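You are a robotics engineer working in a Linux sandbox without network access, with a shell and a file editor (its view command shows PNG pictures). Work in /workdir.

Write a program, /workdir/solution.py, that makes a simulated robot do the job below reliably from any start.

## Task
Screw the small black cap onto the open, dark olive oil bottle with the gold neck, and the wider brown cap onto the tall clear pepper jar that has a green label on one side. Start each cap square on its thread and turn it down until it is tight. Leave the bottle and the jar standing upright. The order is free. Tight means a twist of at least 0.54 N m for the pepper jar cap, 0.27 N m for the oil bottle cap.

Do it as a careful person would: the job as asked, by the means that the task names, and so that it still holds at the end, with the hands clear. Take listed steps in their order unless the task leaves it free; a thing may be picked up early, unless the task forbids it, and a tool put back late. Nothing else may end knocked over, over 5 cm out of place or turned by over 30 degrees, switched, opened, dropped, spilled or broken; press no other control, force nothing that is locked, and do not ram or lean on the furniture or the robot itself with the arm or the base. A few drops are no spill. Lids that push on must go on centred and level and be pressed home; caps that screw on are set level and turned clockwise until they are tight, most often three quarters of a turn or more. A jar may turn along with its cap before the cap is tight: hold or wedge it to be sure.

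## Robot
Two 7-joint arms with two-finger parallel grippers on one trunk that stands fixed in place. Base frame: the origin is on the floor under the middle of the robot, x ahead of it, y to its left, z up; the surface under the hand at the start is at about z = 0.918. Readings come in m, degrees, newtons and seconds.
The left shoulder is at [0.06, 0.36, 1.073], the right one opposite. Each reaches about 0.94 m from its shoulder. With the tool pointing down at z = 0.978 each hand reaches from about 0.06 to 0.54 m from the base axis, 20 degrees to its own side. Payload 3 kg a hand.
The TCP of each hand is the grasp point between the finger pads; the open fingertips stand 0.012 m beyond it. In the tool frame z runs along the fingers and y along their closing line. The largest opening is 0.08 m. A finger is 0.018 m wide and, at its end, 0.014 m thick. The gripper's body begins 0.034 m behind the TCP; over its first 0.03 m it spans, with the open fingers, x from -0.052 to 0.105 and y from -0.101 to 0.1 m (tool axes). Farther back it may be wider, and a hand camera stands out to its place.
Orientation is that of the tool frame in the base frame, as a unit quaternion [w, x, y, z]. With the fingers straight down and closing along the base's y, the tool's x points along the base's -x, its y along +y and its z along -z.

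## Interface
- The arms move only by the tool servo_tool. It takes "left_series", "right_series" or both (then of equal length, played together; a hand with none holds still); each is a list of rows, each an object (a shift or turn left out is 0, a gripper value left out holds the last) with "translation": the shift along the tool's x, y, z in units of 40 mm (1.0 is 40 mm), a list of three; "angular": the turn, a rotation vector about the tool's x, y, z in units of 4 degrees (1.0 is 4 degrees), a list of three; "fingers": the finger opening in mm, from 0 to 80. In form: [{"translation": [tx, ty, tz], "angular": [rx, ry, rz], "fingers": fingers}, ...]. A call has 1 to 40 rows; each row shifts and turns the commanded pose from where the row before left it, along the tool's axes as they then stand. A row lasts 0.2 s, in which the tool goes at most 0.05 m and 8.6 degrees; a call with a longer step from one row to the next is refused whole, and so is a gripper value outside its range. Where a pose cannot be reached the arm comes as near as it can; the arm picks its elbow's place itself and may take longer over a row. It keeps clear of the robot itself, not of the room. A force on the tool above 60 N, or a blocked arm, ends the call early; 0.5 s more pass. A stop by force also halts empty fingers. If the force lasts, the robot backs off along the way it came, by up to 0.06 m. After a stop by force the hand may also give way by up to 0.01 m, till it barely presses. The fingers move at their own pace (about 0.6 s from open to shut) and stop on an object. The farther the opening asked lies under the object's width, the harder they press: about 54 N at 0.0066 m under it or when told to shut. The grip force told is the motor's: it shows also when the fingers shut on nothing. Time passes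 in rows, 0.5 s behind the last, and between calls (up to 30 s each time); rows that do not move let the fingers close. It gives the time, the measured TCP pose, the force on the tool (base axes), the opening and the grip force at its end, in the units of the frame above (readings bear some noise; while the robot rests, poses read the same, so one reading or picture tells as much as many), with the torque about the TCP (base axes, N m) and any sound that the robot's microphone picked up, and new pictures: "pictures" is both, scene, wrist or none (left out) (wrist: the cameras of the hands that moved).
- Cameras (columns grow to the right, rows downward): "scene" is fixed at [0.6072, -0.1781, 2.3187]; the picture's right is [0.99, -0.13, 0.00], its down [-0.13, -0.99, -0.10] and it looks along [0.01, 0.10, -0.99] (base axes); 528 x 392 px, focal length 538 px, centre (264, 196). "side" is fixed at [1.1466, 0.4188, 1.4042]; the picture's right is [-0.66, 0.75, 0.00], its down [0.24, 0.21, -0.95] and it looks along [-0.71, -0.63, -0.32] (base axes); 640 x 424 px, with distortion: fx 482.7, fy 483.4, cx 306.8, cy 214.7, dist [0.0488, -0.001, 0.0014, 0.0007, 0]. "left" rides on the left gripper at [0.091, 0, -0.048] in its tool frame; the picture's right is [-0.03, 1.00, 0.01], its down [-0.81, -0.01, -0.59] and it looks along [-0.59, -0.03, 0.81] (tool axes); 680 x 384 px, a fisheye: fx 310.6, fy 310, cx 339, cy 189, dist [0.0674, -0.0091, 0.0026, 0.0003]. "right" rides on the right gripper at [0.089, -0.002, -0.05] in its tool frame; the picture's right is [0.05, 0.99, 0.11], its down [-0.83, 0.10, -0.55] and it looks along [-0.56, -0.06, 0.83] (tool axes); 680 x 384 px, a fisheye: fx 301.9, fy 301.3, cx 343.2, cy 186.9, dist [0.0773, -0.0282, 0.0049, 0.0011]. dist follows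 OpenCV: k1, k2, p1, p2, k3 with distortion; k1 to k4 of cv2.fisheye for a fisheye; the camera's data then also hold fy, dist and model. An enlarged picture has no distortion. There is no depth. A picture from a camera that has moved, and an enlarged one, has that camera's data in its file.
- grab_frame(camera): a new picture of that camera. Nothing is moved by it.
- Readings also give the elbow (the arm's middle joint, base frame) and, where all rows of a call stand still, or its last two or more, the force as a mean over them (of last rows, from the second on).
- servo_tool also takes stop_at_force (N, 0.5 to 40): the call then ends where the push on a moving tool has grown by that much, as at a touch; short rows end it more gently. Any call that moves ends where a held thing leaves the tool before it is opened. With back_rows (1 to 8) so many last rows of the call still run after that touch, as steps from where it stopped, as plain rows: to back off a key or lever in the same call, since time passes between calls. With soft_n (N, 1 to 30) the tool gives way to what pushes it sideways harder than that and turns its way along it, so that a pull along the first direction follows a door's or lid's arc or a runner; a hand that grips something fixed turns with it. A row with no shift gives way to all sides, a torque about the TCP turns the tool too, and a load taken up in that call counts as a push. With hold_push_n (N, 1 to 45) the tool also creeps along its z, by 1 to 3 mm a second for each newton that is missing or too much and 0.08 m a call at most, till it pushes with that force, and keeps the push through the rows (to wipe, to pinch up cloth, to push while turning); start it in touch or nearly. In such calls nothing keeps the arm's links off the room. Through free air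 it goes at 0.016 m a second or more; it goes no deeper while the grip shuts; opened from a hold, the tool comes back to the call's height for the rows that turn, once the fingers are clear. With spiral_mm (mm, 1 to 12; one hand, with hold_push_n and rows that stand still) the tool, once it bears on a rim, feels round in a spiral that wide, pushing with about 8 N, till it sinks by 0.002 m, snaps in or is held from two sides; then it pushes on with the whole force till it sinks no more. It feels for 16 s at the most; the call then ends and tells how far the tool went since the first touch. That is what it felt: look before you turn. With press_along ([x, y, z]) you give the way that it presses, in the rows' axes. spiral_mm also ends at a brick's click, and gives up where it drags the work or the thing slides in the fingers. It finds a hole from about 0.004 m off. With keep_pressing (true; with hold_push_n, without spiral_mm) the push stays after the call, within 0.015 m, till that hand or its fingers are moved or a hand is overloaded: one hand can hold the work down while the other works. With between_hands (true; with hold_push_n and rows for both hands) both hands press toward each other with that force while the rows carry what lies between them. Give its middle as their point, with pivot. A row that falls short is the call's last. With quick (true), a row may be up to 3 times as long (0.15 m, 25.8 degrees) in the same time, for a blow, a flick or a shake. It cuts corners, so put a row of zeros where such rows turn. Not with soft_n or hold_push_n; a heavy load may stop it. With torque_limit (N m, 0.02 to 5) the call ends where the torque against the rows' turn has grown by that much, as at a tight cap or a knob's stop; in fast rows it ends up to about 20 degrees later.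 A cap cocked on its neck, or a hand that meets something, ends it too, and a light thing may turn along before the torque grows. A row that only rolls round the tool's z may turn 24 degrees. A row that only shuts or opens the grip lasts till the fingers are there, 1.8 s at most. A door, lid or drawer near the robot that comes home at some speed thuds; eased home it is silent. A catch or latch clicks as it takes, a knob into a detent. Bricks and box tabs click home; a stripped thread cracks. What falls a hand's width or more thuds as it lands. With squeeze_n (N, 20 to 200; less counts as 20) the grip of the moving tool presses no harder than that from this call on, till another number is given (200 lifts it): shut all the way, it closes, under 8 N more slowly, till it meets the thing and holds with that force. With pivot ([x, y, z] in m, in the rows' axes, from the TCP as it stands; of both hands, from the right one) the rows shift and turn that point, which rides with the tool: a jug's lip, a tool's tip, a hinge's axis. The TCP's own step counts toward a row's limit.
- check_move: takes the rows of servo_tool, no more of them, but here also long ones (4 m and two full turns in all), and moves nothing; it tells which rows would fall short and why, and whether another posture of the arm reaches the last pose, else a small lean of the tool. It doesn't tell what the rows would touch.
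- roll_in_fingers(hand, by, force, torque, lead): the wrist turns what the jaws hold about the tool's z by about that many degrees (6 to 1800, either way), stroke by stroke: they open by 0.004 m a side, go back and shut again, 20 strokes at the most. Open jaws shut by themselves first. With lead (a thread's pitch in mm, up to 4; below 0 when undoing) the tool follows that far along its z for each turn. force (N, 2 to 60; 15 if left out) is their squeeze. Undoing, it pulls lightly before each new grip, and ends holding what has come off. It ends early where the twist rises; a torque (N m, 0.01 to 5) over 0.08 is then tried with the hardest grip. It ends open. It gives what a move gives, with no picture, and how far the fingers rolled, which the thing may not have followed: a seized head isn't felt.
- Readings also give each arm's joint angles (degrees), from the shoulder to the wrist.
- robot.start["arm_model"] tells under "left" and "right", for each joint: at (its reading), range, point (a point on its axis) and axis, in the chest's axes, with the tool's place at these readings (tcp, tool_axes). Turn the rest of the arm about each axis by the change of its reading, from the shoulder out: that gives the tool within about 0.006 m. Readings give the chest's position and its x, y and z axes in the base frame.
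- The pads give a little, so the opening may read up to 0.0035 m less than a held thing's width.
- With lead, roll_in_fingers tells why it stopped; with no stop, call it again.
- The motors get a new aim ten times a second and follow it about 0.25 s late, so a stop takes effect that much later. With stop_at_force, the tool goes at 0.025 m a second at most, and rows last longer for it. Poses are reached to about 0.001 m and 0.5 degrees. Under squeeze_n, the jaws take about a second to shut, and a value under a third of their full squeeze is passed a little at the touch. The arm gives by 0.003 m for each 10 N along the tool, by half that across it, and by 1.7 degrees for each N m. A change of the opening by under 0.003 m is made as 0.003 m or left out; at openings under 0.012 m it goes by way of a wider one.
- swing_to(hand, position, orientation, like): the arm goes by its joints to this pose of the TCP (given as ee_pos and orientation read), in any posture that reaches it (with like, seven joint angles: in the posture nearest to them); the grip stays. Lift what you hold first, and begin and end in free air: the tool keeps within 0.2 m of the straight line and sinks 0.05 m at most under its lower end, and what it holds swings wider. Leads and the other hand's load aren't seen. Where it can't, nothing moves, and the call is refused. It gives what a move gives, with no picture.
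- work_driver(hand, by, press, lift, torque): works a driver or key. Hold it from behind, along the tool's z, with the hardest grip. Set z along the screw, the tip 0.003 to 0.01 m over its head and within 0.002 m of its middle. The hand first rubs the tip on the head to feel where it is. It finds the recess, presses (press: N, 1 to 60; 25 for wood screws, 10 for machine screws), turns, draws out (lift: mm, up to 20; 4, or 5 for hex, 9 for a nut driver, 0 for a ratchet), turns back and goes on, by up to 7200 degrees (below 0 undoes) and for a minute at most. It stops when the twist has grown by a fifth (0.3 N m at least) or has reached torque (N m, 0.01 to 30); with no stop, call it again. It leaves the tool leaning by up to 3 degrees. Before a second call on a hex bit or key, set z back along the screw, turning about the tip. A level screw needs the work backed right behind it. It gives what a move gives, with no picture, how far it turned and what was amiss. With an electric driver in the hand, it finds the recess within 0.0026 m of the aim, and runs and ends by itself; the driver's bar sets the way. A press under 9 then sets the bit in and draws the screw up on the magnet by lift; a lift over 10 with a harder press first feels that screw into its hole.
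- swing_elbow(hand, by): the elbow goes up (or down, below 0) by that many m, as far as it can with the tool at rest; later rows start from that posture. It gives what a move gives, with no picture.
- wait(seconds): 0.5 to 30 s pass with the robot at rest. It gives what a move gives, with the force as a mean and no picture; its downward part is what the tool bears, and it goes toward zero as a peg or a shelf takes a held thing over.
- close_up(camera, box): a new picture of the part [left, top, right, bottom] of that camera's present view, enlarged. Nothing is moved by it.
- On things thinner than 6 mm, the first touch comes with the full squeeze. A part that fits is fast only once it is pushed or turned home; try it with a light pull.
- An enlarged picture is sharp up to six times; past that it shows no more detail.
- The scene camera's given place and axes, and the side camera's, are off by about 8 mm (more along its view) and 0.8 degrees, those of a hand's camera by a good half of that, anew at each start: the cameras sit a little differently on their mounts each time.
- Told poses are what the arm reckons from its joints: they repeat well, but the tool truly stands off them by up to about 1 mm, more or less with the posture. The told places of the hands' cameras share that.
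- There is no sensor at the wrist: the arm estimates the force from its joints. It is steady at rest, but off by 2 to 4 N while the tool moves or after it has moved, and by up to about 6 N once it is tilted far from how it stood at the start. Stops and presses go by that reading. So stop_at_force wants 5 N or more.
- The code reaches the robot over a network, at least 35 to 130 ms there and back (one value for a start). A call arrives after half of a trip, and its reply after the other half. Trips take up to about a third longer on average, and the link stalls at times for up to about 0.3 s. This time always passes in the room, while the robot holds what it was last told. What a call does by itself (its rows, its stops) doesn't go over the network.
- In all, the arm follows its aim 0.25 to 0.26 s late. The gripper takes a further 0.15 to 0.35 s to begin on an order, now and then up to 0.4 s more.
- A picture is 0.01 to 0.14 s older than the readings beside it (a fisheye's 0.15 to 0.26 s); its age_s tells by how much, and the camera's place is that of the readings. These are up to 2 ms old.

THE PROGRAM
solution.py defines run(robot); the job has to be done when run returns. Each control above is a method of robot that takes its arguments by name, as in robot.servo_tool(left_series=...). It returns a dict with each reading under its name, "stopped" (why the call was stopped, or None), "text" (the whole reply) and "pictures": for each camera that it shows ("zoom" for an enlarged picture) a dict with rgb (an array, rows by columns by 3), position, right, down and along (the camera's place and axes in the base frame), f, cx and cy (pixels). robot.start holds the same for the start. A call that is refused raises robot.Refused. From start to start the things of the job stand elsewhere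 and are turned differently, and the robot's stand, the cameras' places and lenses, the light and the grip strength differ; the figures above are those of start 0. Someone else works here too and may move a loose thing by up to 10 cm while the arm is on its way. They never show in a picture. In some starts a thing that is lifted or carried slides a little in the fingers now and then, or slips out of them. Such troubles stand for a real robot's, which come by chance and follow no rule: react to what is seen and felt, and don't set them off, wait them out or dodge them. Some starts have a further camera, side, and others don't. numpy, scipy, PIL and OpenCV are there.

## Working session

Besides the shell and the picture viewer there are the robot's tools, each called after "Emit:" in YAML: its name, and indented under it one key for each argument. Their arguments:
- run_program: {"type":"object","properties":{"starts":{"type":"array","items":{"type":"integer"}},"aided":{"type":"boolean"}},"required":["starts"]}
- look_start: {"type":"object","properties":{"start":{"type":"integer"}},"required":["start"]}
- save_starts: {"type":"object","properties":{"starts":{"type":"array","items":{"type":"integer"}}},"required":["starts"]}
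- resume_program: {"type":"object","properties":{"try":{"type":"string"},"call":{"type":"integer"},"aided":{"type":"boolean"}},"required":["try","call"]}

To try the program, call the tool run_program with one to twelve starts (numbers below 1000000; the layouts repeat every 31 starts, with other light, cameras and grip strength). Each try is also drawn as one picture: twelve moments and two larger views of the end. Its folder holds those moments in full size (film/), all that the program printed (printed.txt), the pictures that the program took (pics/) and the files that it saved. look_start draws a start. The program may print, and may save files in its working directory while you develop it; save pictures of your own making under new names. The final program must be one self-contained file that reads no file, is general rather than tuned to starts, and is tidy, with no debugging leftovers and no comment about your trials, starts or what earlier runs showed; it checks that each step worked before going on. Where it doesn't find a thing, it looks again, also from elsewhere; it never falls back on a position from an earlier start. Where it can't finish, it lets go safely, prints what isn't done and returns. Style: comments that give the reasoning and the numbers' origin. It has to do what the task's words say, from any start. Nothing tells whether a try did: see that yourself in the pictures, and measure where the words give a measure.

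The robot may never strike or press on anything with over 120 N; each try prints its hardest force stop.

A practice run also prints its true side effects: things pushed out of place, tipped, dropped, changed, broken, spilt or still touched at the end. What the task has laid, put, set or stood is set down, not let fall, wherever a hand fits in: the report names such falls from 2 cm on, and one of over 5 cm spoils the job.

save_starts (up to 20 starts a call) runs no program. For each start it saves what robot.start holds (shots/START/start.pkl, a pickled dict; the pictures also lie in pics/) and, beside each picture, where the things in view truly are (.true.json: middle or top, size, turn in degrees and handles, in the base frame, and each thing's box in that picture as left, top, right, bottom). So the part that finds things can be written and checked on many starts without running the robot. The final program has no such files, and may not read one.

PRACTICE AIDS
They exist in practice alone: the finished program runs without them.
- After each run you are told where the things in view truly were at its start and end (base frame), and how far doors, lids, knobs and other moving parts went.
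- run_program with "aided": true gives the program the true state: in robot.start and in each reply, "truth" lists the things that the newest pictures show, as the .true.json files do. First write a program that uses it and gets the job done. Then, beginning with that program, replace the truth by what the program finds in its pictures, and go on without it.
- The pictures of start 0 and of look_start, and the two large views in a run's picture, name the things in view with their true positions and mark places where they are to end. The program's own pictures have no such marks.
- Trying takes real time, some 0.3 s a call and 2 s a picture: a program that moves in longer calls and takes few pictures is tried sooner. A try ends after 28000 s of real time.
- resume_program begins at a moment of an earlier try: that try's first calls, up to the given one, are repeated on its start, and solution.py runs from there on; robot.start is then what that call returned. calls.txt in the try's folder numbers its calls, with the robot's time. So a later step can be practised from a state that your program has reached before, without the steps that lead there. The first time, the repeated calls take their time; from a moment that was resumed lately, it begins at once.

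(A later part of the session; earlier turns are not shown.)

```bash
cd /workdir && cat dev/p_free.py; cat dev/p_head.py | head -30; grep mounts runs/069_start13/log.txt | head -2; cat dev/lib.py; cat src/40_room.py
```

```text
import zlib, base64
_H = np.frombuffer(zlib.decompress(base64.b64decode("eJztXFlsXFcZ/g+gNoWkadPxvo2X8Yxn7PF4PPF4i7c4tmOnceolsR3XWeo4TpzYSeqkbWhSmpQiXvpCQeKFBx4qAQ9FvIEoUiWoaEuReEC00DeEEAge4AFQCyrf/987+/U6nsWZ8x3dmbvNvXf+7/zbOeceIg0NDQ0NDQ0NDQ0NDQ0NDQ0NDQ0NDQ0NDQ0NDQ0NDQ0NDQ0NDQ0NDQ0NDQ0NDQ0NDQ0NDQ0NDQ0NDQ0NDQ0NDQ0NDQ0NDQ0NDQ0NjZ1GgXxWUP4WztbINhSQDZ/RHNo0VxoaGhoaGhoaGhoaGhoPBDzUjKKRaRRTNTmohurITT5yYY+DCqh0zfPz0vdoOQaWeQU5sdipksqIZV0JXprJjy0rRjQXqUMxSg2V4zMaeVQCyxUAI8Vx53/d8iqNKXq6XEQFtMEKRSi14KQBliwED/2KKlWlqsMS2leqylWpKlGWF3mgMbqOPd8unGuwwSgSG+aKOXsPZF+lHKoCLFRi4e9i1UlFKvp3Dz466Rj4KMHaDE2b+5opSG1JXbUEliqC16hL9anDUZKtpipYswjs/Bvw8IQqAAtlKsJCcc7pxxD4IDpO4zRFJ2mBxugsDVCTebR6vZ+uiYqwf/gJdaoOdQilS/WqEeUk9vQlcdoje8OS36sitaEIHBlrd7f1JLsNR2gYTDCOQ1OW6BJdTPqahaj9IQRUmwqqfjWI707VI7KtwFIT84tyePpETehXrB/F6j7dyZHYqx/acYyeMrfmaY6u0o2kr1oq9ofRSW7ItFtNoJwEIx3qr+YRe4J/KVYHEhh5FFw25ZTFOhazdZuep3M0SUeTumaEj1NYOtSYekpKh2pXjaZ08+IsYSH4qAhLPsRMNzSqR301qafZTeiHlRoLb71AL8NiLVAX/HkyKA/zwWiDbrRDO8ZhrzpVrSnpwphzjD0tai+OPq7y4DNs6gtYnyC7Og6/k9Tj7CIcphH48BBeovt0C9GVj7zY8m37qiVx2xNqUviAlYqJseLhFN99QD2u9qMQ1iugVVOqW13Z9rPsZtwDG+xta5O8ji3KnxsYVU8q9u3uMB+umIjYwASYYJ/xJUS9B6AhRMs0oGYQB19P8ol2I16CvXoFFqJU4p9UoDJKO+osjk+pLyqOdm2wWI+b545DPyZyxl4xFsmwBjfpK8JHfsr4iKAmQQdtdAqa8IhIfp9iHTH3g42+nOIjhHvIuIaJR+dVJfjarWL9bKHeUjsmoQmjCZIfBR/jOcXHknzeBR+vEtfTVLcSVSMbtx59OY5YKn5ftxpGVJbiR8o6rNKL9KxEvvZttpBsDtXSA7IWjiXI/XfkRW6fWxkhY4WeQzkHu779KHdjlMAzra19farfQu4HVCAqT8wNnKZr0I5VmqJRCqT0TltvhXqHinKOjwVEWEPUJ0tmYUh+T1j+D2OtUJXlGB9E56mfejL9EGbf06f0OaWgEwYLj6l8VZhzfJymUzSZ6Ycw8V9oyX+gFSWK29prwMubmX6kNGOEuJ13gDyZfhBiHSlW3AcVys95O9f0YxCLH5GVPcPPcd8ymvgRfTftT5Jp+JGTl2X6IRDh3UnY9wb9IANPkj3IbL/oTEbvnlm8Rt+I2f4mLZtrh9L/MBr0Lfp2eP0DepfepO8gE2E2emWfLUfGEGQLvkc/NNfep4/pPXobcT/RmZhzcpeR0AjBEcSd6UHET/6J9quH1Kf0GV1D9E/q84g2/414K9l+wt0NzgBGaJSeknwgjVCPqofVJ/RPrP6N/gdWAqpVtSuXspNzndbYBxfFYhdGaBiWuxv2uzutd39MfRZe/xd9QvvAxEEw0iGM1FNDWp8mG5CHjGyY+oWNdmz3Uksa715Ab9FHUdv7FbdxB2U8YVXcOMLcQL60rXYjOw2NW00fHwV0l34Pjx5Bg/KhHAQjAbWETNEho2tzCzb4jg5YBj8Ko0lmmEkX3o/b9qgmlAa1X11GnFGVgz6kBdaK4csSa90A3/GoekzGCTIj9Zl+oCTBo+3ZRxfSZme5asuytoI9aq/aBw2xKR5tGLJYf8zkI1nCeK+hBfLLQ8mX/uA8fBrSt8letj+G3dmK1ZnFcnCHn3a7+CWi3z8Qx1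48svm38DCZykXapbWgizphOQ05+yEllmserHqjLCy3gHzbwhJvJA+KF/bGQy58R2t48RY8YjbEM6/TB8iCTtJe6AjbrIByKgf+1Xv0azCTHnBNL4dtOQwm2qiZWmXvkMi1AXa9zpRyvcg9Pip34XgAUq/F4sTxWkQlDId5fO136bIVH9KnyNUfgcVyIdJqUUXwJ/8AIx/Sx2m5v80cdzQEW+SHtA8i/uzCtpuCwkatcFGG+usgOz69OKPFHJfvwy+awGGjjH3laKQ8aoy3GwxZv2+dvQiiVr5F34cXcSPSCqha+BGHalZ/EUbSAbt8sm7UScTtg7y5JYlj0IBIl0c58ptvxdClUsjeK4XRJNaKFyd4jdcFw1Y1WIznjoc3S6Irop/Sz+gN4r7sBvDhU3mwWH7Vi6zkz/SbNNzfLp/NyAEGZKtKto4QWyKPOdNkNYo97C+cxBbVsEducFUtlipkn5rMnscGsXH8bq8bfKw/6yifk33Yo94111rUgDqmRtXP6R34+9QiVKcjbUdDdDQ8GonfqFuM+0ULyiGzj7MGv68ULenCvlZoezv4CIpFY5vWJDrHjHrXfAJHxnuvExFEnYy0FHSoo2BjTE2qt8FIamFEc30og+aeYXnz9BjytHZwsQpOztMEYo428Set+O6Q1o2gxFosed7XImsBKTxPBy+N2FeJWNgBTbGOGptxdm1Kx81uFYct+gj/TkNqRLWDj1+k9N52yKJE8ohePIeRJx+FfgzTJKzXCl1F4fGU12nMlHeL2CO/KXGOgX1m8YpfMayUC991YKnZzEX4HZSqNXt4CuOOzKbs/24GHRb7PqIn1HF5L7MrpeNveDYgtjudsDYh7QyCiXPS/n0dmnGNloSTa9jjo2UUjrVC0S/b/ToUp7xlwjGvC4sd161CqcAvQlctWXcUhw2/84tHn0LMMEX8NiPj6RT+982Do/1m2IoTsFmdiLVSdR/+/z7J7TrD/UAtqB+XYaMG8HmV5sDGBbqIzyvQnlFIqVoisFqReKVIvQZyNzx9JLriTN4YYRbtNcrX6QNljgvM4yeQkZ2QtdM79E+TRT3sQJCehBcZCs+ZsPOoxn2MjDsaXWBgGTbqMuzVIs2gjs7TC2DkEGS0AolVbCKfaDTjpWp8R94AcyScF92mEs3VCB2H1SyED8sORhyoLQFkH02qTv04hXcx6nArZN0Pv8F1sgE6wW/VXYfsr0AfJmC7zsKfL0JfB2C1WIZuqc0RJPrjyPw1kXGYTdhbGHdefty3gSHciXupBkUjSexXpuHhUYzIDfdBOx5KkYbUmTlYQPgYkDh3EH79Ml0SRq7TNMoZ6McqmFikm+Z8EvWwcp5wK1XFOu1OxswsLhSfrNvjjrNdK7PMTXphN3uklnjwDBPJ/M0dAmv8KO1XpSo/RXxUm1aF87c+ia+4ZnZBHy7KXB63wMUMLMY5bC3BxxwHK52Qa705p5YxR2PEa/B1gvBAvP8IrsQRWaP4eodEvImjNvi3a7cD83UOU3boh4EhyMKWIjZKovq+ghJh9YWzwAvQhhXJPM6AnSVoDI8WY6++gDN78ctB1FzWLp4vKggmfDK3QR+u4kW97sbSg/UebLEH4fnSOBKribFYDtGskxu2zDfDkmZLD8mFFF23SloJo71Ae9Q8XOdx3yUUjnNvgIN52btkjuFrR60dBJ+HZGR4o9R8zjwawFUnjnZg4bM68VkrEXWpzCjoAivxGjK5wQwunPEUyDsa2YCZFEbgNRJXcYthq8XRWdisRejF7Zi9XDtaROrcAjwEmbtlnFKd5B21uGIrFs7bD5rZY5XEVxw7cVTmTHjf/iRs8vpvivnht9w4b3zb/3TnMGu+IZ0KFMr7pP7wbGjRmEY94Dj3InzIddEKtvUVMqLSK+0lvfAQ/VivFB9tN7+bJV9vMuOERikRcBtwtL2aw/+zIY4a3uBJeQaPU1ljsVKDMlgBLyTEVt363aBZyOsZ2KsVfIZ+E8JB6SM5AlaGzV5co6+2zmwncZkRbz2u7xEvwXaK+6pi23EnETnFzkJlhVViSzG3xX+4u8AjJzg/WztWnQQj56Afz0Eey2CFwmPyGT74hj6zxSsCwztwm1Wj+KZ6yeSrcRf2HjVRrfIGTsMKPbnJJ36w9YOkrYn7mOJnbIpgGdZyHhqyLBHWCmroQtRRPxjpkTGFDLZMzEMD9MYlWlEvXqUZmlSO+5RKa5cnzn9MR81AtREGsyjutcI8sjausavwd9e28XuHtMqwPbd+D56ZuCKZxyL8yAWU2DnhPbBLncKB07RLBgduaY1vhf4FJA7me7hg1QpwvCqOjyn4hc3pxzTOnd74tAyCrfolqbnbQQm8QajP1W/ZV3QLEjgPD36RnpUekPPQjlib4TczyTZYompoSo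toQxCaEpB2eT+k7QNHTjMv91qM9tt8HPt0lrRlxeOZqHVue72Y0H+3OfDsKezJ3ZKz1cXMmcyzO76ImjsmbSU3wfslyOMcrEu/zFgbQRfy8KOSDTaZ2UgTrueTa3rhrQuk98/oP4+/B9f6xDe/15rjcywr+TgTzkimze15sHIpxtduDqHczCl9rvFtrzy/I7fm3RT/8YxYizkw0gG5zEXNvMJZX59Evl4ZCWT0iLjlm3vVudej3JxJpQrbsW3D4xZ83EdNsEY2ZCCxOC0+jWvoSWi64d/OinVf2HImXyYjpzhziJ9vn+CTb9IdMPI14hk+2MZzLjIB69hmtvKG0Iw9vTISwiHjGoxWEIfZJ+6J6YOq31Q/+evE71cmYiZrZlEIYcEiGjkl7X1npEV8q6hEnbbKBgmyvwE+eA67e9h6FXeeQ54wAT3k3tsrMX4kIC1V7Nd5ZEqpxGul4TFAkTfQXGZf5PaRXXzUQhMScUo8IluTrfc6V0o/91q4jcKzoL5CzMgMrs+Wqg1x53zMvbhF8Sgs1hGRdmh2zVrpSWd/YbSKceRVmdSbBNkVXW00XmwRGrJVlG0wUvh56MhdcPIyljsot6AbVxHPzcXJxgsv0i3tWhTjiTqkZcxoMakVG1YUx8iJLTztbJIzR+8snl43GxqVXryto3rd901uIDf/snjX2/Dvt4SPZdiuswnPwrmhU/oqGA0xrVZN0lfiwr2s5kfbbI43Iy3BgxufmBbMbGiNtqvN6498WkXhFhPWFe4NWYEHmbc8sxW1PzRSxhhxfdicVYr7EdkuWsUNtOmev1kwl13+Q2Nn8H+6DC66")), np.int16).reshape((130, 200)) / 1000
_fit = Thing.fit
def _fit2(self, views, pos, yaw, z):
    r = _fit(self, views, pos, yaw, z); print('  fit', self.name, r[0].round(4), '%.2f' % r[2]); return r
Thing.fit = _fit2
def run(robot):
    rig, hand, show = setup(robot)
    job = Job(robot); job.rig = rig; array = np.array
    rig.mounts = {'left': array([ 0.0004,  0.0051, -0.0117,  0.0008,  0.0003,  0.0013]), 'right': array([-0.0002, -0.0003, -0.0049, -0.0089,  0.0018, -0.0091])}
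    b, j = job.vessels; b.capped = j.capped = b.tight = True
    b.put(array([.587, -.134, .92]), 0.); j.put(array([.672, -.027, .92]), 13.); j.home = j.pos, j.yaw; b.home = b.pos, b.yaw
    r = Room.__new__(Room); r.counter, r.things, r.heights = .92, [b, j, b.cap, j.cap], _H; r.cells = Room.CELLS + .92 * UP
    r.gaps = ndimage.distance_transform_edt((np.arange(62) * .01 > _H[..., None] + .005) | (_H == 0)[..., None], .01)
    job.planner = Planner(r)
    job.engaged = {'right': (Options(rise=CAP_RISE), .08), 'left': (Options(rise=0.), .08)}
    if ALONE:
        job.leave('left'); job.go('left', REST); show('alone')
    rig.fingers(hand, .0664); rig.fingers(hand, .08); show('open')
    job.get_free(hand, j); show('freed')
    for engaged in list(job.engaged): job.leave(engaged)
    job.look(hand, j.cap)
    j.wound = 200.
    job.tighten(j); job.withdraw()


def setup(robot, hand='right'):
    np.set_printoptions(precision=4, suppress=True, linewidth=200)
    rig = Rig(robot)
    def show(tag, truth=True):
        s = ''
        if truth:
            T = {t['name']: t for t in robot.grab_frame(camera=hand)['truth']}
            c = T['pepper jar cap']; s = 'cap-tcp(tool) %s yaw %s tilt %s' % ((((np.array(c['centre']) - rig.pose(hand)[0]) @ rig.pose(hand)[1]) * 1000).round(), c['yaw'], c['tilt'])
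        print(tag, 't %.1f' % rig.now['t'], rig.read(hand, 'ee_pos'), 'yaw %.1f' % bearing(rig.pose(hand)[1][:, 1]), 'F', rig.now[hand + '_ft_force'], 'oF', rig.now[OTHER[hand] + '_ft_force'],
              rig.now[hand + '_finger_gap'], rig.now[hand + '_gripper_force'], (rig.now['stopped'] or '')[:60], s)
    show('start')
    return rig, hand, show
  76 mounts {'left': array([ 0.0001,  0.0005, -0.0057,  0.0002,  0.0036,  0.0005]), 'right': array([-0.0012,  0.0034, -0.0041, -0.0053, -0.0063, -0.008 ])}
 605 mounts {'left': array([-0.0003,  0.0004, -0.0059,  0.0002,  0.0046, -0.0019]), 'right': array([-0.0011,  0.0034, -0.0041, -0.0049, -0.0066, -0.0089])}
import glob,pickle,json,sys,time
for f in sorted(glob.glob('/workdir/src/*.py')): exec(compile(open(f).read(),f,'exec'))
sys.path.insert(0,'/workdir/dev')
from sheet import sheet,truth
np.set_printoptions(precision=4,suppress=True,linewidth=200)
STARTS=[0,1,2,3,4,5,6,7,8,9,10,11,12,14,17,18,19,20,21,22,24,25,27,29]
def survey(s):
    d=pickle.load(open(glob.glob(f'/workdir/runs/01[45]_start{s}/survey.pkl')[0],'rb')); V=[]
    for r in d:
        sp=[body(h,np.array(r[h+'_joint angles'])) for h in HANDS]
        for h in HANDS:
            v=View(r['pictures'][h],h,(np.array(r[h+'_ee_pos']),Rotation.from_quat(np.roll(r[h+'_orientation'],-1)).as_matrix())); v.hide(np.vstack([c for c,_ in sp]),np.concatenate([x for _,x in sp])+0.003); V.append(v)
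    return V
def calibrated(s):
    V=survey(s); M=pickle.load(open('/workdir/out/mounts.pkl','rb'))[s]
    for v in V: v.remount(M[v.hand])
    return V
NAMES = {'oil bottle': 'olive oil bottle', 'pepper jar': 'pepper jar', 'black cap': 'oil bottle cap', 'brown cap': 'pepper jar cap'}
def unpack(p,mount):
    im=cv2.imdecode(p['png'],-1); v=View(dict(p['picture'],rgb=im[...,:3]),p['hand'],p.get('pose')); v.free[:]=im[...,3]/255; v.remount(mount); return v
def make(name): 
    b,j=Bottle(),Jar(); return {t.name:t for t in (b,j,b.cap,j.cap)}[name]
def fits(run):
    F=pickle.load(open(f'/workdir/runs/{run}/fits.pkl','rb'))
    for f in F: f['v']=unpack(f['view'],f['mount']); f['run']=run
    return F
def overlay(v,items,k=2):
    im=cv2.resize(v.rgb,None,fx=k,fy=k,interpolation=cv2.INTER_CUBIC)
    m=cv2.resize(v.free,None,fx=k,fy=k)>0.5; im[m^(cv2.erode(m.astype(np.uint8),np.ones((3,3)))>0)]=(0,0,255)
    for t,pos,yaw,col in items:
        for p in v.project(t.in_view(v,pos,yaw)[0]): cv2.circle(im,(int((p[0]+.5)*k),int((p[1]+.5)*k)),1,col,-1)
    return im
def tpos(t): return np.r_[t['centre'][:2],t['foot_top_z'][0]]
def surveys(run):
    out=[]
    for f in sorted(glob.glob(f'/workdir/runs/{run}/survey*.pkl'),key=lambda f:int(f.split('survey')[1][:-4])):
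        d=pickle.load(open(f,'rb')); out.append(([unpack(p,d['mounts'][p['hand']]) for p in d['views']],d['mounts']))
    return out
def orbit(s):
    V,M=surveys(f'020_start{s}')[0]; O=pickle.load(open(f'/workdir/runs/020_start{s}/orbit.pkl','rb'))
    for o in O: o['v']=unpack(o['view'],M[o['view']['hand']])
    return V,M,O

def fill_poses(V,O):
    "older saves lack the hand's pose: derive it from the camera's told pose"
    for h in HANDS:
        own=[o for o in O if o['v'].hand==h]
        t=np.mean([(o['pose'][0]-o['v'].told[0])@o['v'].told[1] for o in own],0); R=Rotation.from_matrix([o['v'].told[1].T@o['pose'][1] for o in own]).mean().as_matrix()
        for v in V+[o['v'] for o in own]:
            if v.hand==h: v.hand_pose=(v.told[0]+v.told[1]@t,v.told[1]@R)
def orbits():
    R=pickle.load(open('/workdir/out/orbit_mounts.pkl','rb'))
    for s in (2,0,9):
        V,M,O=orbit(s); fill_poses(V,O); N=[o['v'] for o in O]
        for v in V+N: v.remount(R[s][v.hand])
        T={}
        for o in O: T.update(o['truth'])
        yield s,V,N,T

def room_of(run,k=0):
    "rebuild a planner from a run's saved room"
    f=f'/workdir/out/rooms/{run}.pkl' if '.' in run else sorted(glob.glob(f'/workdir/runs/{run}/room*.pkl'),key=lambda f:int(f.split('room')[1][:-4]))[k]
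    heights,bare,counter,places=pickle.load(open(f,'rb')); b,j=Bottle(),Jar(); T=[b,j,b.cap,j.cap]
    for t,(p,y) in zip(T,places): t.put(p,y); t.home=(p,y)
    r=Room.__new__(Room); r.counter,r.things,r.heights,r.bare=counter,T,heights,bare; r.cells=Room.CELLS+counter*UP
    levels=np.arange(62)*.01
    r.gaps=ndimage.distance_transform_edt((levels>heights[...,None]+.005)|(heights==0)[...,None],.01)
    return Planner(r),T

def survey_k(run,k):
    f=sorted(glob.glob(f'/workdir/runs/{run}/survey*.pkl'),key=lambda f:int(f.split('survey')[1][:-4]))[k]
    d=pickle.load(open(f,'rb')); return [unpack(p,d['mounts'][p['hand']]) for p in d['views']]
# ---------------------------------------------------------------------------------------------
# The room.  Its surfaces are too plain for ordinary stereo, but their edges can be matched.
# ---------------------------------------------------------------------------------------------

COUNTER = 0.918  # its rough height from the data sheet; the true one is measured


def shading(view):
    return np.log(cv2.GaussianBlur(view.rgb.astype(np.float32), (0, 0), 1.0) + 30)


def edge_field(view):
    """For each pixel the way (in the room) in which it gets brighter, with length 1 on an edge and
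    0 off it; and rays and ways of the edge pixels alone."""
    gx, gy = (cv2.Sobel(shading(view), -1, *order) / 8 for order in ((1, 0), (0, 1)))
    channel = (gx ** 2 + gy ** 2).argmax(-1)[..., None]
    gx, gy = (np.take_along_axis(g, channel, -1) for g in (gx, gy))
    steep = np.hypot(gx, gy)[..., 0]
    rays = view.rays(vec(*np.indices(steep.shape)[::-1])).astype(np.float32)
    ways = unit(gx * np.gradient(rays, axis=1) + gy * np.gradient(rays, axis=0))
    crest = (steep / (cv2.dilate(steep, np.ones((5, 5))) + 0.006)) ** 2  # 0.006: the grain's share
    field = np.dstack([ways * crest[..., None], np.ones_like(steep)]) * view.free[..., None]
    edges = cv2.Canny(np.int16(gx * 4000), np.int16(gy * 4000), 50, 100, L2gradient=True) * view.free > 250
    return field, rays[edges], ways[edges]


def edge_points(views):
    """Points on the room's edges: along each edge pixel's ray, the depth at which the nine nearest
    views show an edge that runs the same way."""
    fields = [edge_field(view) for view in views]
    depths = 1 / np.linspace(1 / 1.3, 1 / 0.16, 240, dtype=np.float32)  # steps of about a pixel

    def match(view, rays, ways):
        ray, depth = np.nonzero(abs(view.pos[2] + rays[:, 2:] * depths - 1.05) < 0.3)
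        points, way = np.float32(view.pos) + rays[ray] * depths[depth, None], ways[ray]
        agree, seen = np.zeros((2, len(ray)), np.float32)
        for other in np.argsort([norm(v.pos - view.pos) for v in views])[1:10]:
            shown = sample(fields[other][0], views[other].project(points))
            agree += np.maximum(dot(shown[:, :3], way), 0) ** 2
            seen += shown[:, 3]
        score = np.zeros((len(rays), len(depths)), np.float32)
        score[ray, depth] = agree / (seen + 2)
        best = score.argmax(1)
        rival = np.where(abs(np.arange(len(depths)) - best[:, None]) > 5, score, 0).max(1)
        sure = score.max(1) > np.maximum(0.13, rival / 0.7)
        return view.pos + rays[sure] * depths[best[sure], None]

    found, finders = [np.zeros((0, 3))], []
    for number, (_, rays, ways) in enumerate(fields):
        for first in range(0, len(rays), 3000):  # every third pixel, in lots that take little memory
            found.append(match(views[number], rays[first:first + 3000:3], ways[first:first + 3000:3]))
            finders += [number] * len(found[-1])
    points = np.vstack(found)
    # Chance matches scatter: keep what four views put within 12 mm.
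    _, near = cKDTree(points).query(points, 24, distance_upper_bound=0.012)
    return points[(np.diff(np.sort(np.r_[finders, -1][near]), prepend=-1) > 0).sum(1) >= 4]


def solid(points, views):
    """The points without the ghosts that parallel lines make.  No view may show a plain patch where
    a high point is; a low one may be hidden behind something plain in some.  Lone specks go too."""
    seen = plain = 0
    for view in views:
        rough = cv2.morphologyEx(shading(view), cv2.MORPH_GRADIENT, np.ones((7, 7))).max(-1)
        shown = sample(np.dstack([view.free, view.free * (rough < 0.08)]), view.project(points))
        seen, plain = seen + shown[:, 0], plain + shown[:, 1]
    points = points[plain < 0.5 + seen * np.interp(points[:, 2] - COUNTER, (0.13, 0.24), (0.3, 0))]
    return points[cKDTree(points).query(points, [20])[0][:, 0] < 0.05]


class Room:
    """What stands on the counter, as a map of heights, and where the counter is bare."""
    CELL = 0.01
    CELLS = vec(*np.mgrid[0:130, -100:100], 0) * CELL  # all that the arms can reach

    def __init__(self, views, points, counter, things):
        self.counter, self.things = counter, things
        self.cells = self.CELLS + counter * UP
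        points = solid(points[np.min([thing.distance(points) for thing in things], 0) > 0.02], views)
        points = points[(points[:, 2] > counter - 0.03) & (abs(points[:, :2] - (0.72, 0)) < (0.56, 0.98)).all(1)]
        tops = np.full(self.cells.shape[:2], -1.0)
        np.maximum.at(tops, self.cell(points), points[:, 2] - counter)
        self.heights = np.where(tops > 0.02, tops, 0)  # lower points are the counter's own edges
        # A glass lid shows only its rim, so what a rim encloses is taken to be a dome.
        inside, rim = ndimage.distance_transform_edt(self.heights == 0, self.CELL, return_indices=True)
        enclosed = ndimage.binary_fill_holes(self.heights > 0.06) & (self.heights[tuple(rim)] < 0.12)
        self.heights = np.where(enclosed, self.heights[tuple(rim)] + inside / 2, self.heights)
        levels = np.arange(62) * self.CELL
        self.gaps = ndimage.distance_transform_edt((levels > self.heights[..., None] + self.CELL / 2)
                                                   | (self.heights == 0)[..., None], self.CELL)
        # Bare counter has the colour that lies round the things, and no edge parts it from them.
        shown = np.array([sample(view.soft, view.project(self.cells)) for view in views])
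        shown = np.ma.masked_where(np.repeat(shown[..., 3:] < 0.99, 3, -1), np.log(shown[..., :3] + 10))
        beside = np.min([norm(self.cells - thing.pos) for thing in things], 0) < 0.15
        beside &= ndimage.distance_transform_edt(self.heights == 0) > 3
        change = np.ma.median(shown - np.ma.median(shown[:, beside], 1)[:, None, None], 0).filled(9)
        plain = (abs(change.mean(-1)) < 0.4) & (np.ptp(change, axis=-1) < 0.14)
        patches, _ = ndimage.label(plain & (ndimage.distance_transform_edt(tops < -0.5) > 1.5))
        bare = np.isin(patches, patches[beside & (patches > 0)])
        self.bare = ndimage.distance_transform_edt(bare, self.CELL)  # how far it goes on all round

    def cell(self, points):
        return tuple(np.round((points - self.cells[0, 0])[..., :2].T / self.CELL).astype(int))

    def distance(self, points, but=(), trim=0):
        """From the points to whatever stands on the counter.  Edge points scatter, which makes
        what is on the map about 10 mm too thick; `trim` takes that off."""
        gaps = ndimage.map_coordinates(self.gaps, np.moveaxis(points - self.cells[0, 0], -1, 0) / self.CELL,
                                       order=1, mode="nearest")
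        return np.min([gaps + trim] + [thing.distance(points) for thing in self.things if thing not in but], 0)

    def ways(self, vessel, lift, *ends):
        """The cost of carrying the vessel to each cell with its foot that high, and a function that
        gives the way to a place.  Ways keep off what is higher, and more so off what the hand could
        strike; only next to the start and to `ends` may they be as tight as it is there."""
        heights = self.heights.copy()
        for thing in self.things:
            if thing is not vessel and not (thing is vessel.cap and vessel.capped):
                under = norm((self.cells - thing.pos)[..., :2]) < thing.radius
                heights[under] = np.maximum(heights[under], thing.height)
        gap = ndimage.distance_transform_edt(heights < lift - SLIDE, self.CELL) - vessel.radius
        tall = ndimage.distance_transform_edt(heights < lift + 0.18, self.CELL)
        start = self.cell(vessel.pos)
        toll = 1 + (0.025 / np.maximum(gap, 0.004)) ** 2 + (0.1 / np.maximum(tall, 0.02)) ** 2
        least = np.min([np.minimum(gap[self.cell(end)] - 0.004 + norm(self.cells - end) / 5, 0.006)
                        for end in (vessel.pos, *ends)], 0)
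        toll = np.where(gap < least, 1e6, toll).ravel()
        number = np.arange(toll.size).reshape(gap.shape)
        steps = [step for step in itertools.product((-1, 0, 1), repeat=2) if any(step)]
        source = np.tile(number[1:-1, 1:-1].ravel(), 8)
        target = np.concatenate([np.roll(number, step, (0, 1))[1:-1, 1:-1].ravel() for step in steps])
        length = np.repeat(norm(np.array(steps)) * self.CELL, len(source) // 8)
        graph = sparse.csr_matrix((toll[target] * length, (source, target)), (toll.size,) * 2)
        cost, before = dijkstra(graph, indices=number[start], return_predecessors=True)

        def way(place):
            chain = [number[self.cell(place)]]
            while before[chain[-1]] >= 0:
                chain.append(before[chain[-1]])
            points = np.vstack([vessel.pos, self.cells.reshape(-1, 3)[chain[-2:0:-1]], place])
            middle = ndimage.gaussian_filter1d(points, 1.5, axis=0, mode="nearest")[2:-2:3]
            return np.vstack([vessel.pos, middle, place])

        return cost.reshape(gap.shape), way
```

```bash
cd /workdir && grep -n "== \|TROUBLE" runs/069_start1/log.txt | cut -c1-160; ls runs/069_start1/*.pkl; grep -n "risen\|TROUBLE\|== " runs/069_start26/log.txt | cut -c1-200 | head -70
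```

```text
1:   0 == SURVEY [ 0.52  0.2   1.48 15.   60.  ]
49: 132 == TAKE black cap [l y-105 p90 f1 h0.015 c0.4 ] 0.054400000000000004
62: 178 == FLIP
65: 182 !! TROUBLE the left arm was stopped: stopped (left hand): the held thing left the tool; the commanded pose is now the measured one
67: 182 == WITHDRAW
71: 188 == SURVEY [ 0.511  0.224  1.483 21.    58.8  ]
102: 279 == TAKE brown cap [l y-120 p80 f1 h0.016 c1.9 ] 0.08
115: 321 == FLIP
130: 355 == LAY_DOWN brown cap
140: 381 == TAKE brown cap [l y-60 p80 f1 h0.016 c0.7 ] 0.08
156: 410 == SEAT pepper jar
235: 603 == LAY_DOWN brown cap
242: 619 !! TROUBLE the right arm was stopped: stopped in row 4 (right hand): the held thing left the tool; the commanded pose is now the measured one
244: 619 == WITHDRAW
254: 636 == SURVEY [ 0.49  0.28  1.49 35.   56.  ]
285: 723 == TAKE brown cap [l y0 p80 f1 h0.016 c0.8 ] 0.08
298: 766 == SEAT pepper jar
313: 794 !! TROUBLE practice drop
315: 794 == WITHDRAW
319: 799 == SURVEY [ 0.52  0.2   1.48 15.   60.  ]
361: 895 == TAKE brown cap [l y-84 p50 f1 h0.015 c3.3 ] 0.08
374: 944 == LAY_DOWN brown cap
375: 947 !! TROUBLE no room to lay the brown cap down
377: 947 == WITHDRAW
381: 960 == SURVEY [ 0.511  0.224  1.483 21.    58.8  ]
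409:1078 == SEAT pepper jar
429:1156 == TIGHTEN pepper jar
430:1156 == TAKE pepper jar [l y-89 p5 f1 h0.130 c0.6 ] 0.08
442:1174 == TAKE brown cap [r y-120 p80 f1 h0.016 c4.7 40.0] 0.08
516:1358 == WITHDRAW
525:1373 == SURVEY [ 0.49  0.28  1.49 35.   56.  ]
554:1459 == WITHDRAW
559:1486 == SURVEY [ 0.52  0.2   1.48 15.   60.  ]
588:1573 == WITHDRAW
593:1599 == SURVEY [ 0.511  0.224  1.483 21.    58.8  ]
622:1685 == WITHDRAW
627:1712 == SURVEY [ 0.49  0.28  1.49 35.   56.  ]
656:1792 == WITHDRAW
661:1817 == WITHDRAW
runs/069_start1/fits.pkl
runs/069_start1/room16.pkl
runs/069_start1/room222.pkl
runs/069_start1/room270.pkl
runs/069_start1/room302.pkl
runs/069_start1/room426.pkl
runs/069_start1/room446.pkl
runs/069_start1/room466.pkl
runs/069_start1/room486.pkl
runs/069_start1/room51.pkl
runs/069_start1/survey16.pkl
runs/069_start1/survey222.pkl
runs/069_start1/survey270.pkl
runs/069_start1/survey302.pkl
runs/069_start1/survey426.pkl
runs/069_start1/survey446.pkl
runs/069_start1/survey466.pkl
runs/069_start1/survey486.pkl
runs/069_start1/survey51.pkl
1:   0 == SURVEY [ 0.52  0.2   1.48 15.   60.  ]
49: 134 == TAKE black cap [l y-15 p90 f1 h0.015 c0.6 ] 0.054400000000000004
63: 181 == FLIP
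79: 220 == LAY_DOWN black cap
93: 263 == TAKE black cap [l y0 p90 f-1 h0.015 c0.4 ] 0.054400000000000004
112: 305 == SEAT oil bottle
116: 316 fit risen black cap [ 0.446  -0.0647  1.2212] moved [0.4 0.7 0. ] share 0.71 ERR [-0.   1.3  0.2] yaw 143.0 tilt 180
119: 322 fit risen black cap [ 0.4453 -0.0659  1.1782] moved [-0.1 -0.1 -0. ] share 0.71 ERR [0.3 1.1 0.2] yaw 142.0 tilt 179
126: 335 fit risen oil bottle [ 0.4451 -0.0655  0.908 ] moved [-0.2  0.3 -0.2] share 0.55 ERR [ 0.1  0.5 -1. ] yaw -23.0 tilt 0
131: 348 fit risen oil bottle [ 0.4434 -0.0688  0.908 ] moved [-1.8 -3.  -0.2] share 0.64 ERR [-0.6  0.2 -1. ] yaw -23.0 tilt 0
133: 353 fit risen black cap [ 0.445  -0.0653  1.1784] moved [-0.3  0.2  0. ] share 0.66 ERR [-0.   1.7  0.4] yaw 143.0 tilt 179
140: 368 fit risen oil bottle [ 0.4433 -0.0689  0.9079] moved [-0.  -0.4 -0.1] share 0.61 ERR [-0.7  0.1 -1.1] yaw -23.0 tilt 0
145: 381 fit risen oil bottle [ 0.4415 -0.0695  0.9108] moved [-1.8 -0.9  2.8] share 0.47 ERR [-0.5  2.5  1.8] yaw -23.0 tilt 0
147: 387 fit risen black cap [ 0.4442 -0.0686  1.1782] moved [ 0.4 -0.1  0. ] share 0.70 ERR [0.2 1.4 0.2] yaw 143.0 tilt 180
154: 403 fit risen oil bottle [ 0.4413 -0.0721  0.9079] moved [-0.  -0.4 -0.1] share 0.58 ERR [-0.7 -0.1 -1.1] yaw -23.0 tilt 0
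160: 421 fit risen oil bottle [ 0.4393 -0.0754  0.9079] moved [-2.  -3.7 -0.1] share 0.62 ERR [-0.7  0.6 -1.1] yaw -23.0 tilt 0
162: 427 fit risen black cap [ 0.441  -0.0713  1.1778] moved [-0.3 -0.1  0. ] share 0.67 ERR [ 0.   1.7 -0.2] yaw 143.0 tilt 179
169: 442 fit risen oil bottle [ 0.4398 -0.0755  0.9079] moved [ 0.  -0.  -0.1] share 0.54 ERR [-0.2  0.5 -1.1] yaw -23.0 tilt 0
174: 456 fit risen oil bottle [ 0.4378 -0.0778  0.9079] moved [-1.9 -2.4 -0.2] share 0.62 ERR [-0.2  0.2 -1.1] yaw -23.0 tilt 0
189: 499 == LAY_DOWN black cap
201: 537 !! TROUBLE the black cap did not go over the neck
203: 537 == WITHDRAW
212: 551 == SURVEY [ 0.511  0.224  1.483 21.    58.8  ]
242: 638 == TAKE black cap [l y-60 p90 f1 h0.015 c0.4 ] 0.054400000000000004
255: 682 == SEAT oil bottle
260: 697 fit risen black cap [ 0.4377 -0.0786  1.2218] moved [ 0.3  0.4 -0.2] share 0.69 ERR [0.7 1.4 0.8] yaw -75.0 tilt 1
263: 702 fit risen black cap [ 0.4379 -0.0779  1.1785] moved [-0.2 -0.5 -0. ] share 0.68 ERR [-0.1  1.1  0.5] yaw -75.0 tilt 1
270: 718 fit risen oil bottle [ 0.4384 -0.0778  0.9081] moved [ 0.1 -0.  -0.2] share 0.69 ERR [ 0.4  0.2 -0.9] yaw -23.0 tilt 0
285: 745 == TIGHTEN oil bottle
286: 746 == TAKE oil bottle [l y-45 p25 f1 h0.110 c1.2 ] 0.08
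301: 775 == TAKE black cap [r y-30 p60 f-1 h0.017 c1.8 120.0] 0.054400000000000004
347: 926 == TAKE brown cap [l y-165 p70 f-1 h0.017 c2.1 ] 0.08
366: 964 == FLIP
382:1003 == LAY_DOWN brown cap
392:1031 == TAKE brown cap [l y45 p90 f-1 h0.015 c0.3 ] 0.08
409:1061 == SEAT pepper jar
414:1077 fit risen brown cap [0.5399 0.0398 1.1681] moved [ 0. -0. -0.] share 0.59 ERR [-0.1  0.8 -0.9] yaw 165.0 tilt 180
417:1082 fit risen brown cap [0.5385 0.0391 1.1328] moved [ 0. -0.  0.] share 0.60 ERR [-0.5  1.1 -0.2] yaw 165.0 tilt 179
424:1097 fit risen pepper jar [0.5388 0.0387 0.909 ] moved [ 0.1 -0.7  0.1] share 0.75 ERR [-1.2 -0.3 -0. ] yaw -0.4 tilt 0
430:1113 fit risen pepper jar [0.5343 0.0378 0.9091] moved [-4.4 -1.6  0.2] share 0.77 ERR [-0.7 -0.2  0.1] yaw -0.4 tilt 0
432:1117 fit risen brown cap [0.5384 0.039  1.133 ] moved [-0.5  0.   0. ] share 0.60 ERR [-0.6  1.   0. ] yaw 165.0 tilt 180
439:1131 fit risen pepper jar [0.5344 0.0379 0.9088] moved [-0.  -0.2  0.1] share 0.76 ERR [-1.6 -0.1 -0.2] yaw -0.1 tilt 0
444:1144 fit risen pepper jar [0.5317 0.0376 0.9088] moved [-2.6 -0.6  0.1] share 0.70 ERR [-1.3 -0.4 -0.2] yaw -0.1 tilt 0
446:1150 fit risen brown cap [0.5343 0.0383 1.1331] moved [0.4 0.1 0.1] share 0.60 ERR [0.3 0.3 0.1] yaw 165.0 tilt 180
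453:1165 fit risen pepper jar [0.5321 0.0379 0.9088] moved [ 0.1 -0.2  0.2] share 0.74 ERR [-0.9 -0.1 -0.2] yaw -0.1 tilt 0
459:1182 fit risen pepper jar [0.528  0.0354 0.9088] moved [-4.1 -2.7  0.2] share 0.78 ERR [-1.   0.4 -0.2] yaw -0.1 tilt 0
461:1187 fit risen brown cap [0.5325 0.0384 1.132 ] moved [ 0.2 -0.2  0.1] share 0.60 ERR [-0.5  0.4  0. ] yaw 165.0 tilt 180
468:1203 fit risen pepper jar [0.5283 0.0356 0.9087] moved [0.2 0.2 0. ] share 0.77 ERR [-0.7  0.6 -0.3] yaw -0.3 tilt 0
474:1219 fit risen pepper jar [0.5238 0.0337 0.9088] moved [-4.3 -1.7  0.2] share 0.77 ERR [-1.2 -0.3 -0.2] yaw -0.3 tilt 0
489:1262 == LAY_DOWN brown cap
500:1294 !! TROUBLE the brown cap did not go over the neck
502:1294 == WITHDRAW
511:1309 == SURVEY [ 0.49  0.28  1.49 35.   56.  ]
539:1392 == TAKE brown cap [l y75 p90 f-1 h0.015 c0.3 ] 0.08
551:1432 == SEAT pepper jar
555:1442 fit risen brown cap [0.5243 0.0331 1.1694] moved [-0.5 -0.4  0.1] share 0.67 ERR [-0.7  0.1 -0.6] yaw -134.0 tilt 0
558:1447 fit risen brown cap [0.5247 0.0337 1.1307] moved [ 0.5 -0.2  0.1] share 0.67 ERR [-0.3  0.7 -0.3] yaw -134.0 tilt 0
565:1458 !! TROUBLE practice drop
567:1458 == WITHDRAW
570:1461 == SURVEY [ 0.52  0.2   1.48 15.   60.  ]
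598:1546 == CARRY pepper jar [l y-107 p60 f-1 h0.187 c0.3 ] [0.49   0.14   0.9084] 0.027
599:1546 == TAKE pepper jar [l y-107 p60 f-1 h0.187 c0.3 ] 0.08
616:1603 == TAKE brown cap [l y-180 p70 f-1 h0.017 c1.1 ] 0.08
627:1623 == SEAT pepper jar
631:1634 fit risen brown cap [0.5029 0.1529 1.1633] moved [ 0.3  0.3 -0. ] share 0.67 ERR [-0.1  0.9 -0.7] yaw -60.0 tilt 180
634:1639 fit risen brown cap [0.4898 0.1407 1.1332] moved [-0.3 -0.2  0.1] share 0.66 ERR [-0.2  0.7 -0.8] yaw -60.0 tilt 180
641:1654 fit risen pepper jar [0.4909 0.1414 0.9078] moved [ 0.3 -0.1 -0.1] share 0.76 ERR [-0.1  0.4 -1.2] yaw 0.3 tilt 0
647:1668 fit risen pepper jar [0.4862 0.1379 0.9081] moved [-4.4 -3.6  0.1] share 0.71 ERR [-0.8 -0.1 -0.9] yaw 1.3 tilt 0
649:1672 fit risen brown cap [0.4915 0.1414 1.1327] moved [ 0.2 -0.  -0. ] share 0.66 ERR [-0.5  0.4 -0.3] yaw -60.0 tilt 180
656:1685 fit risen pepper jar [0.4873 0.1384 0.9078] moved [ 0.2 -0.1 -0. ] share 0.78 ERR [ 0.3  0.4 -1.2] yaw 0.8 tilt 0
```

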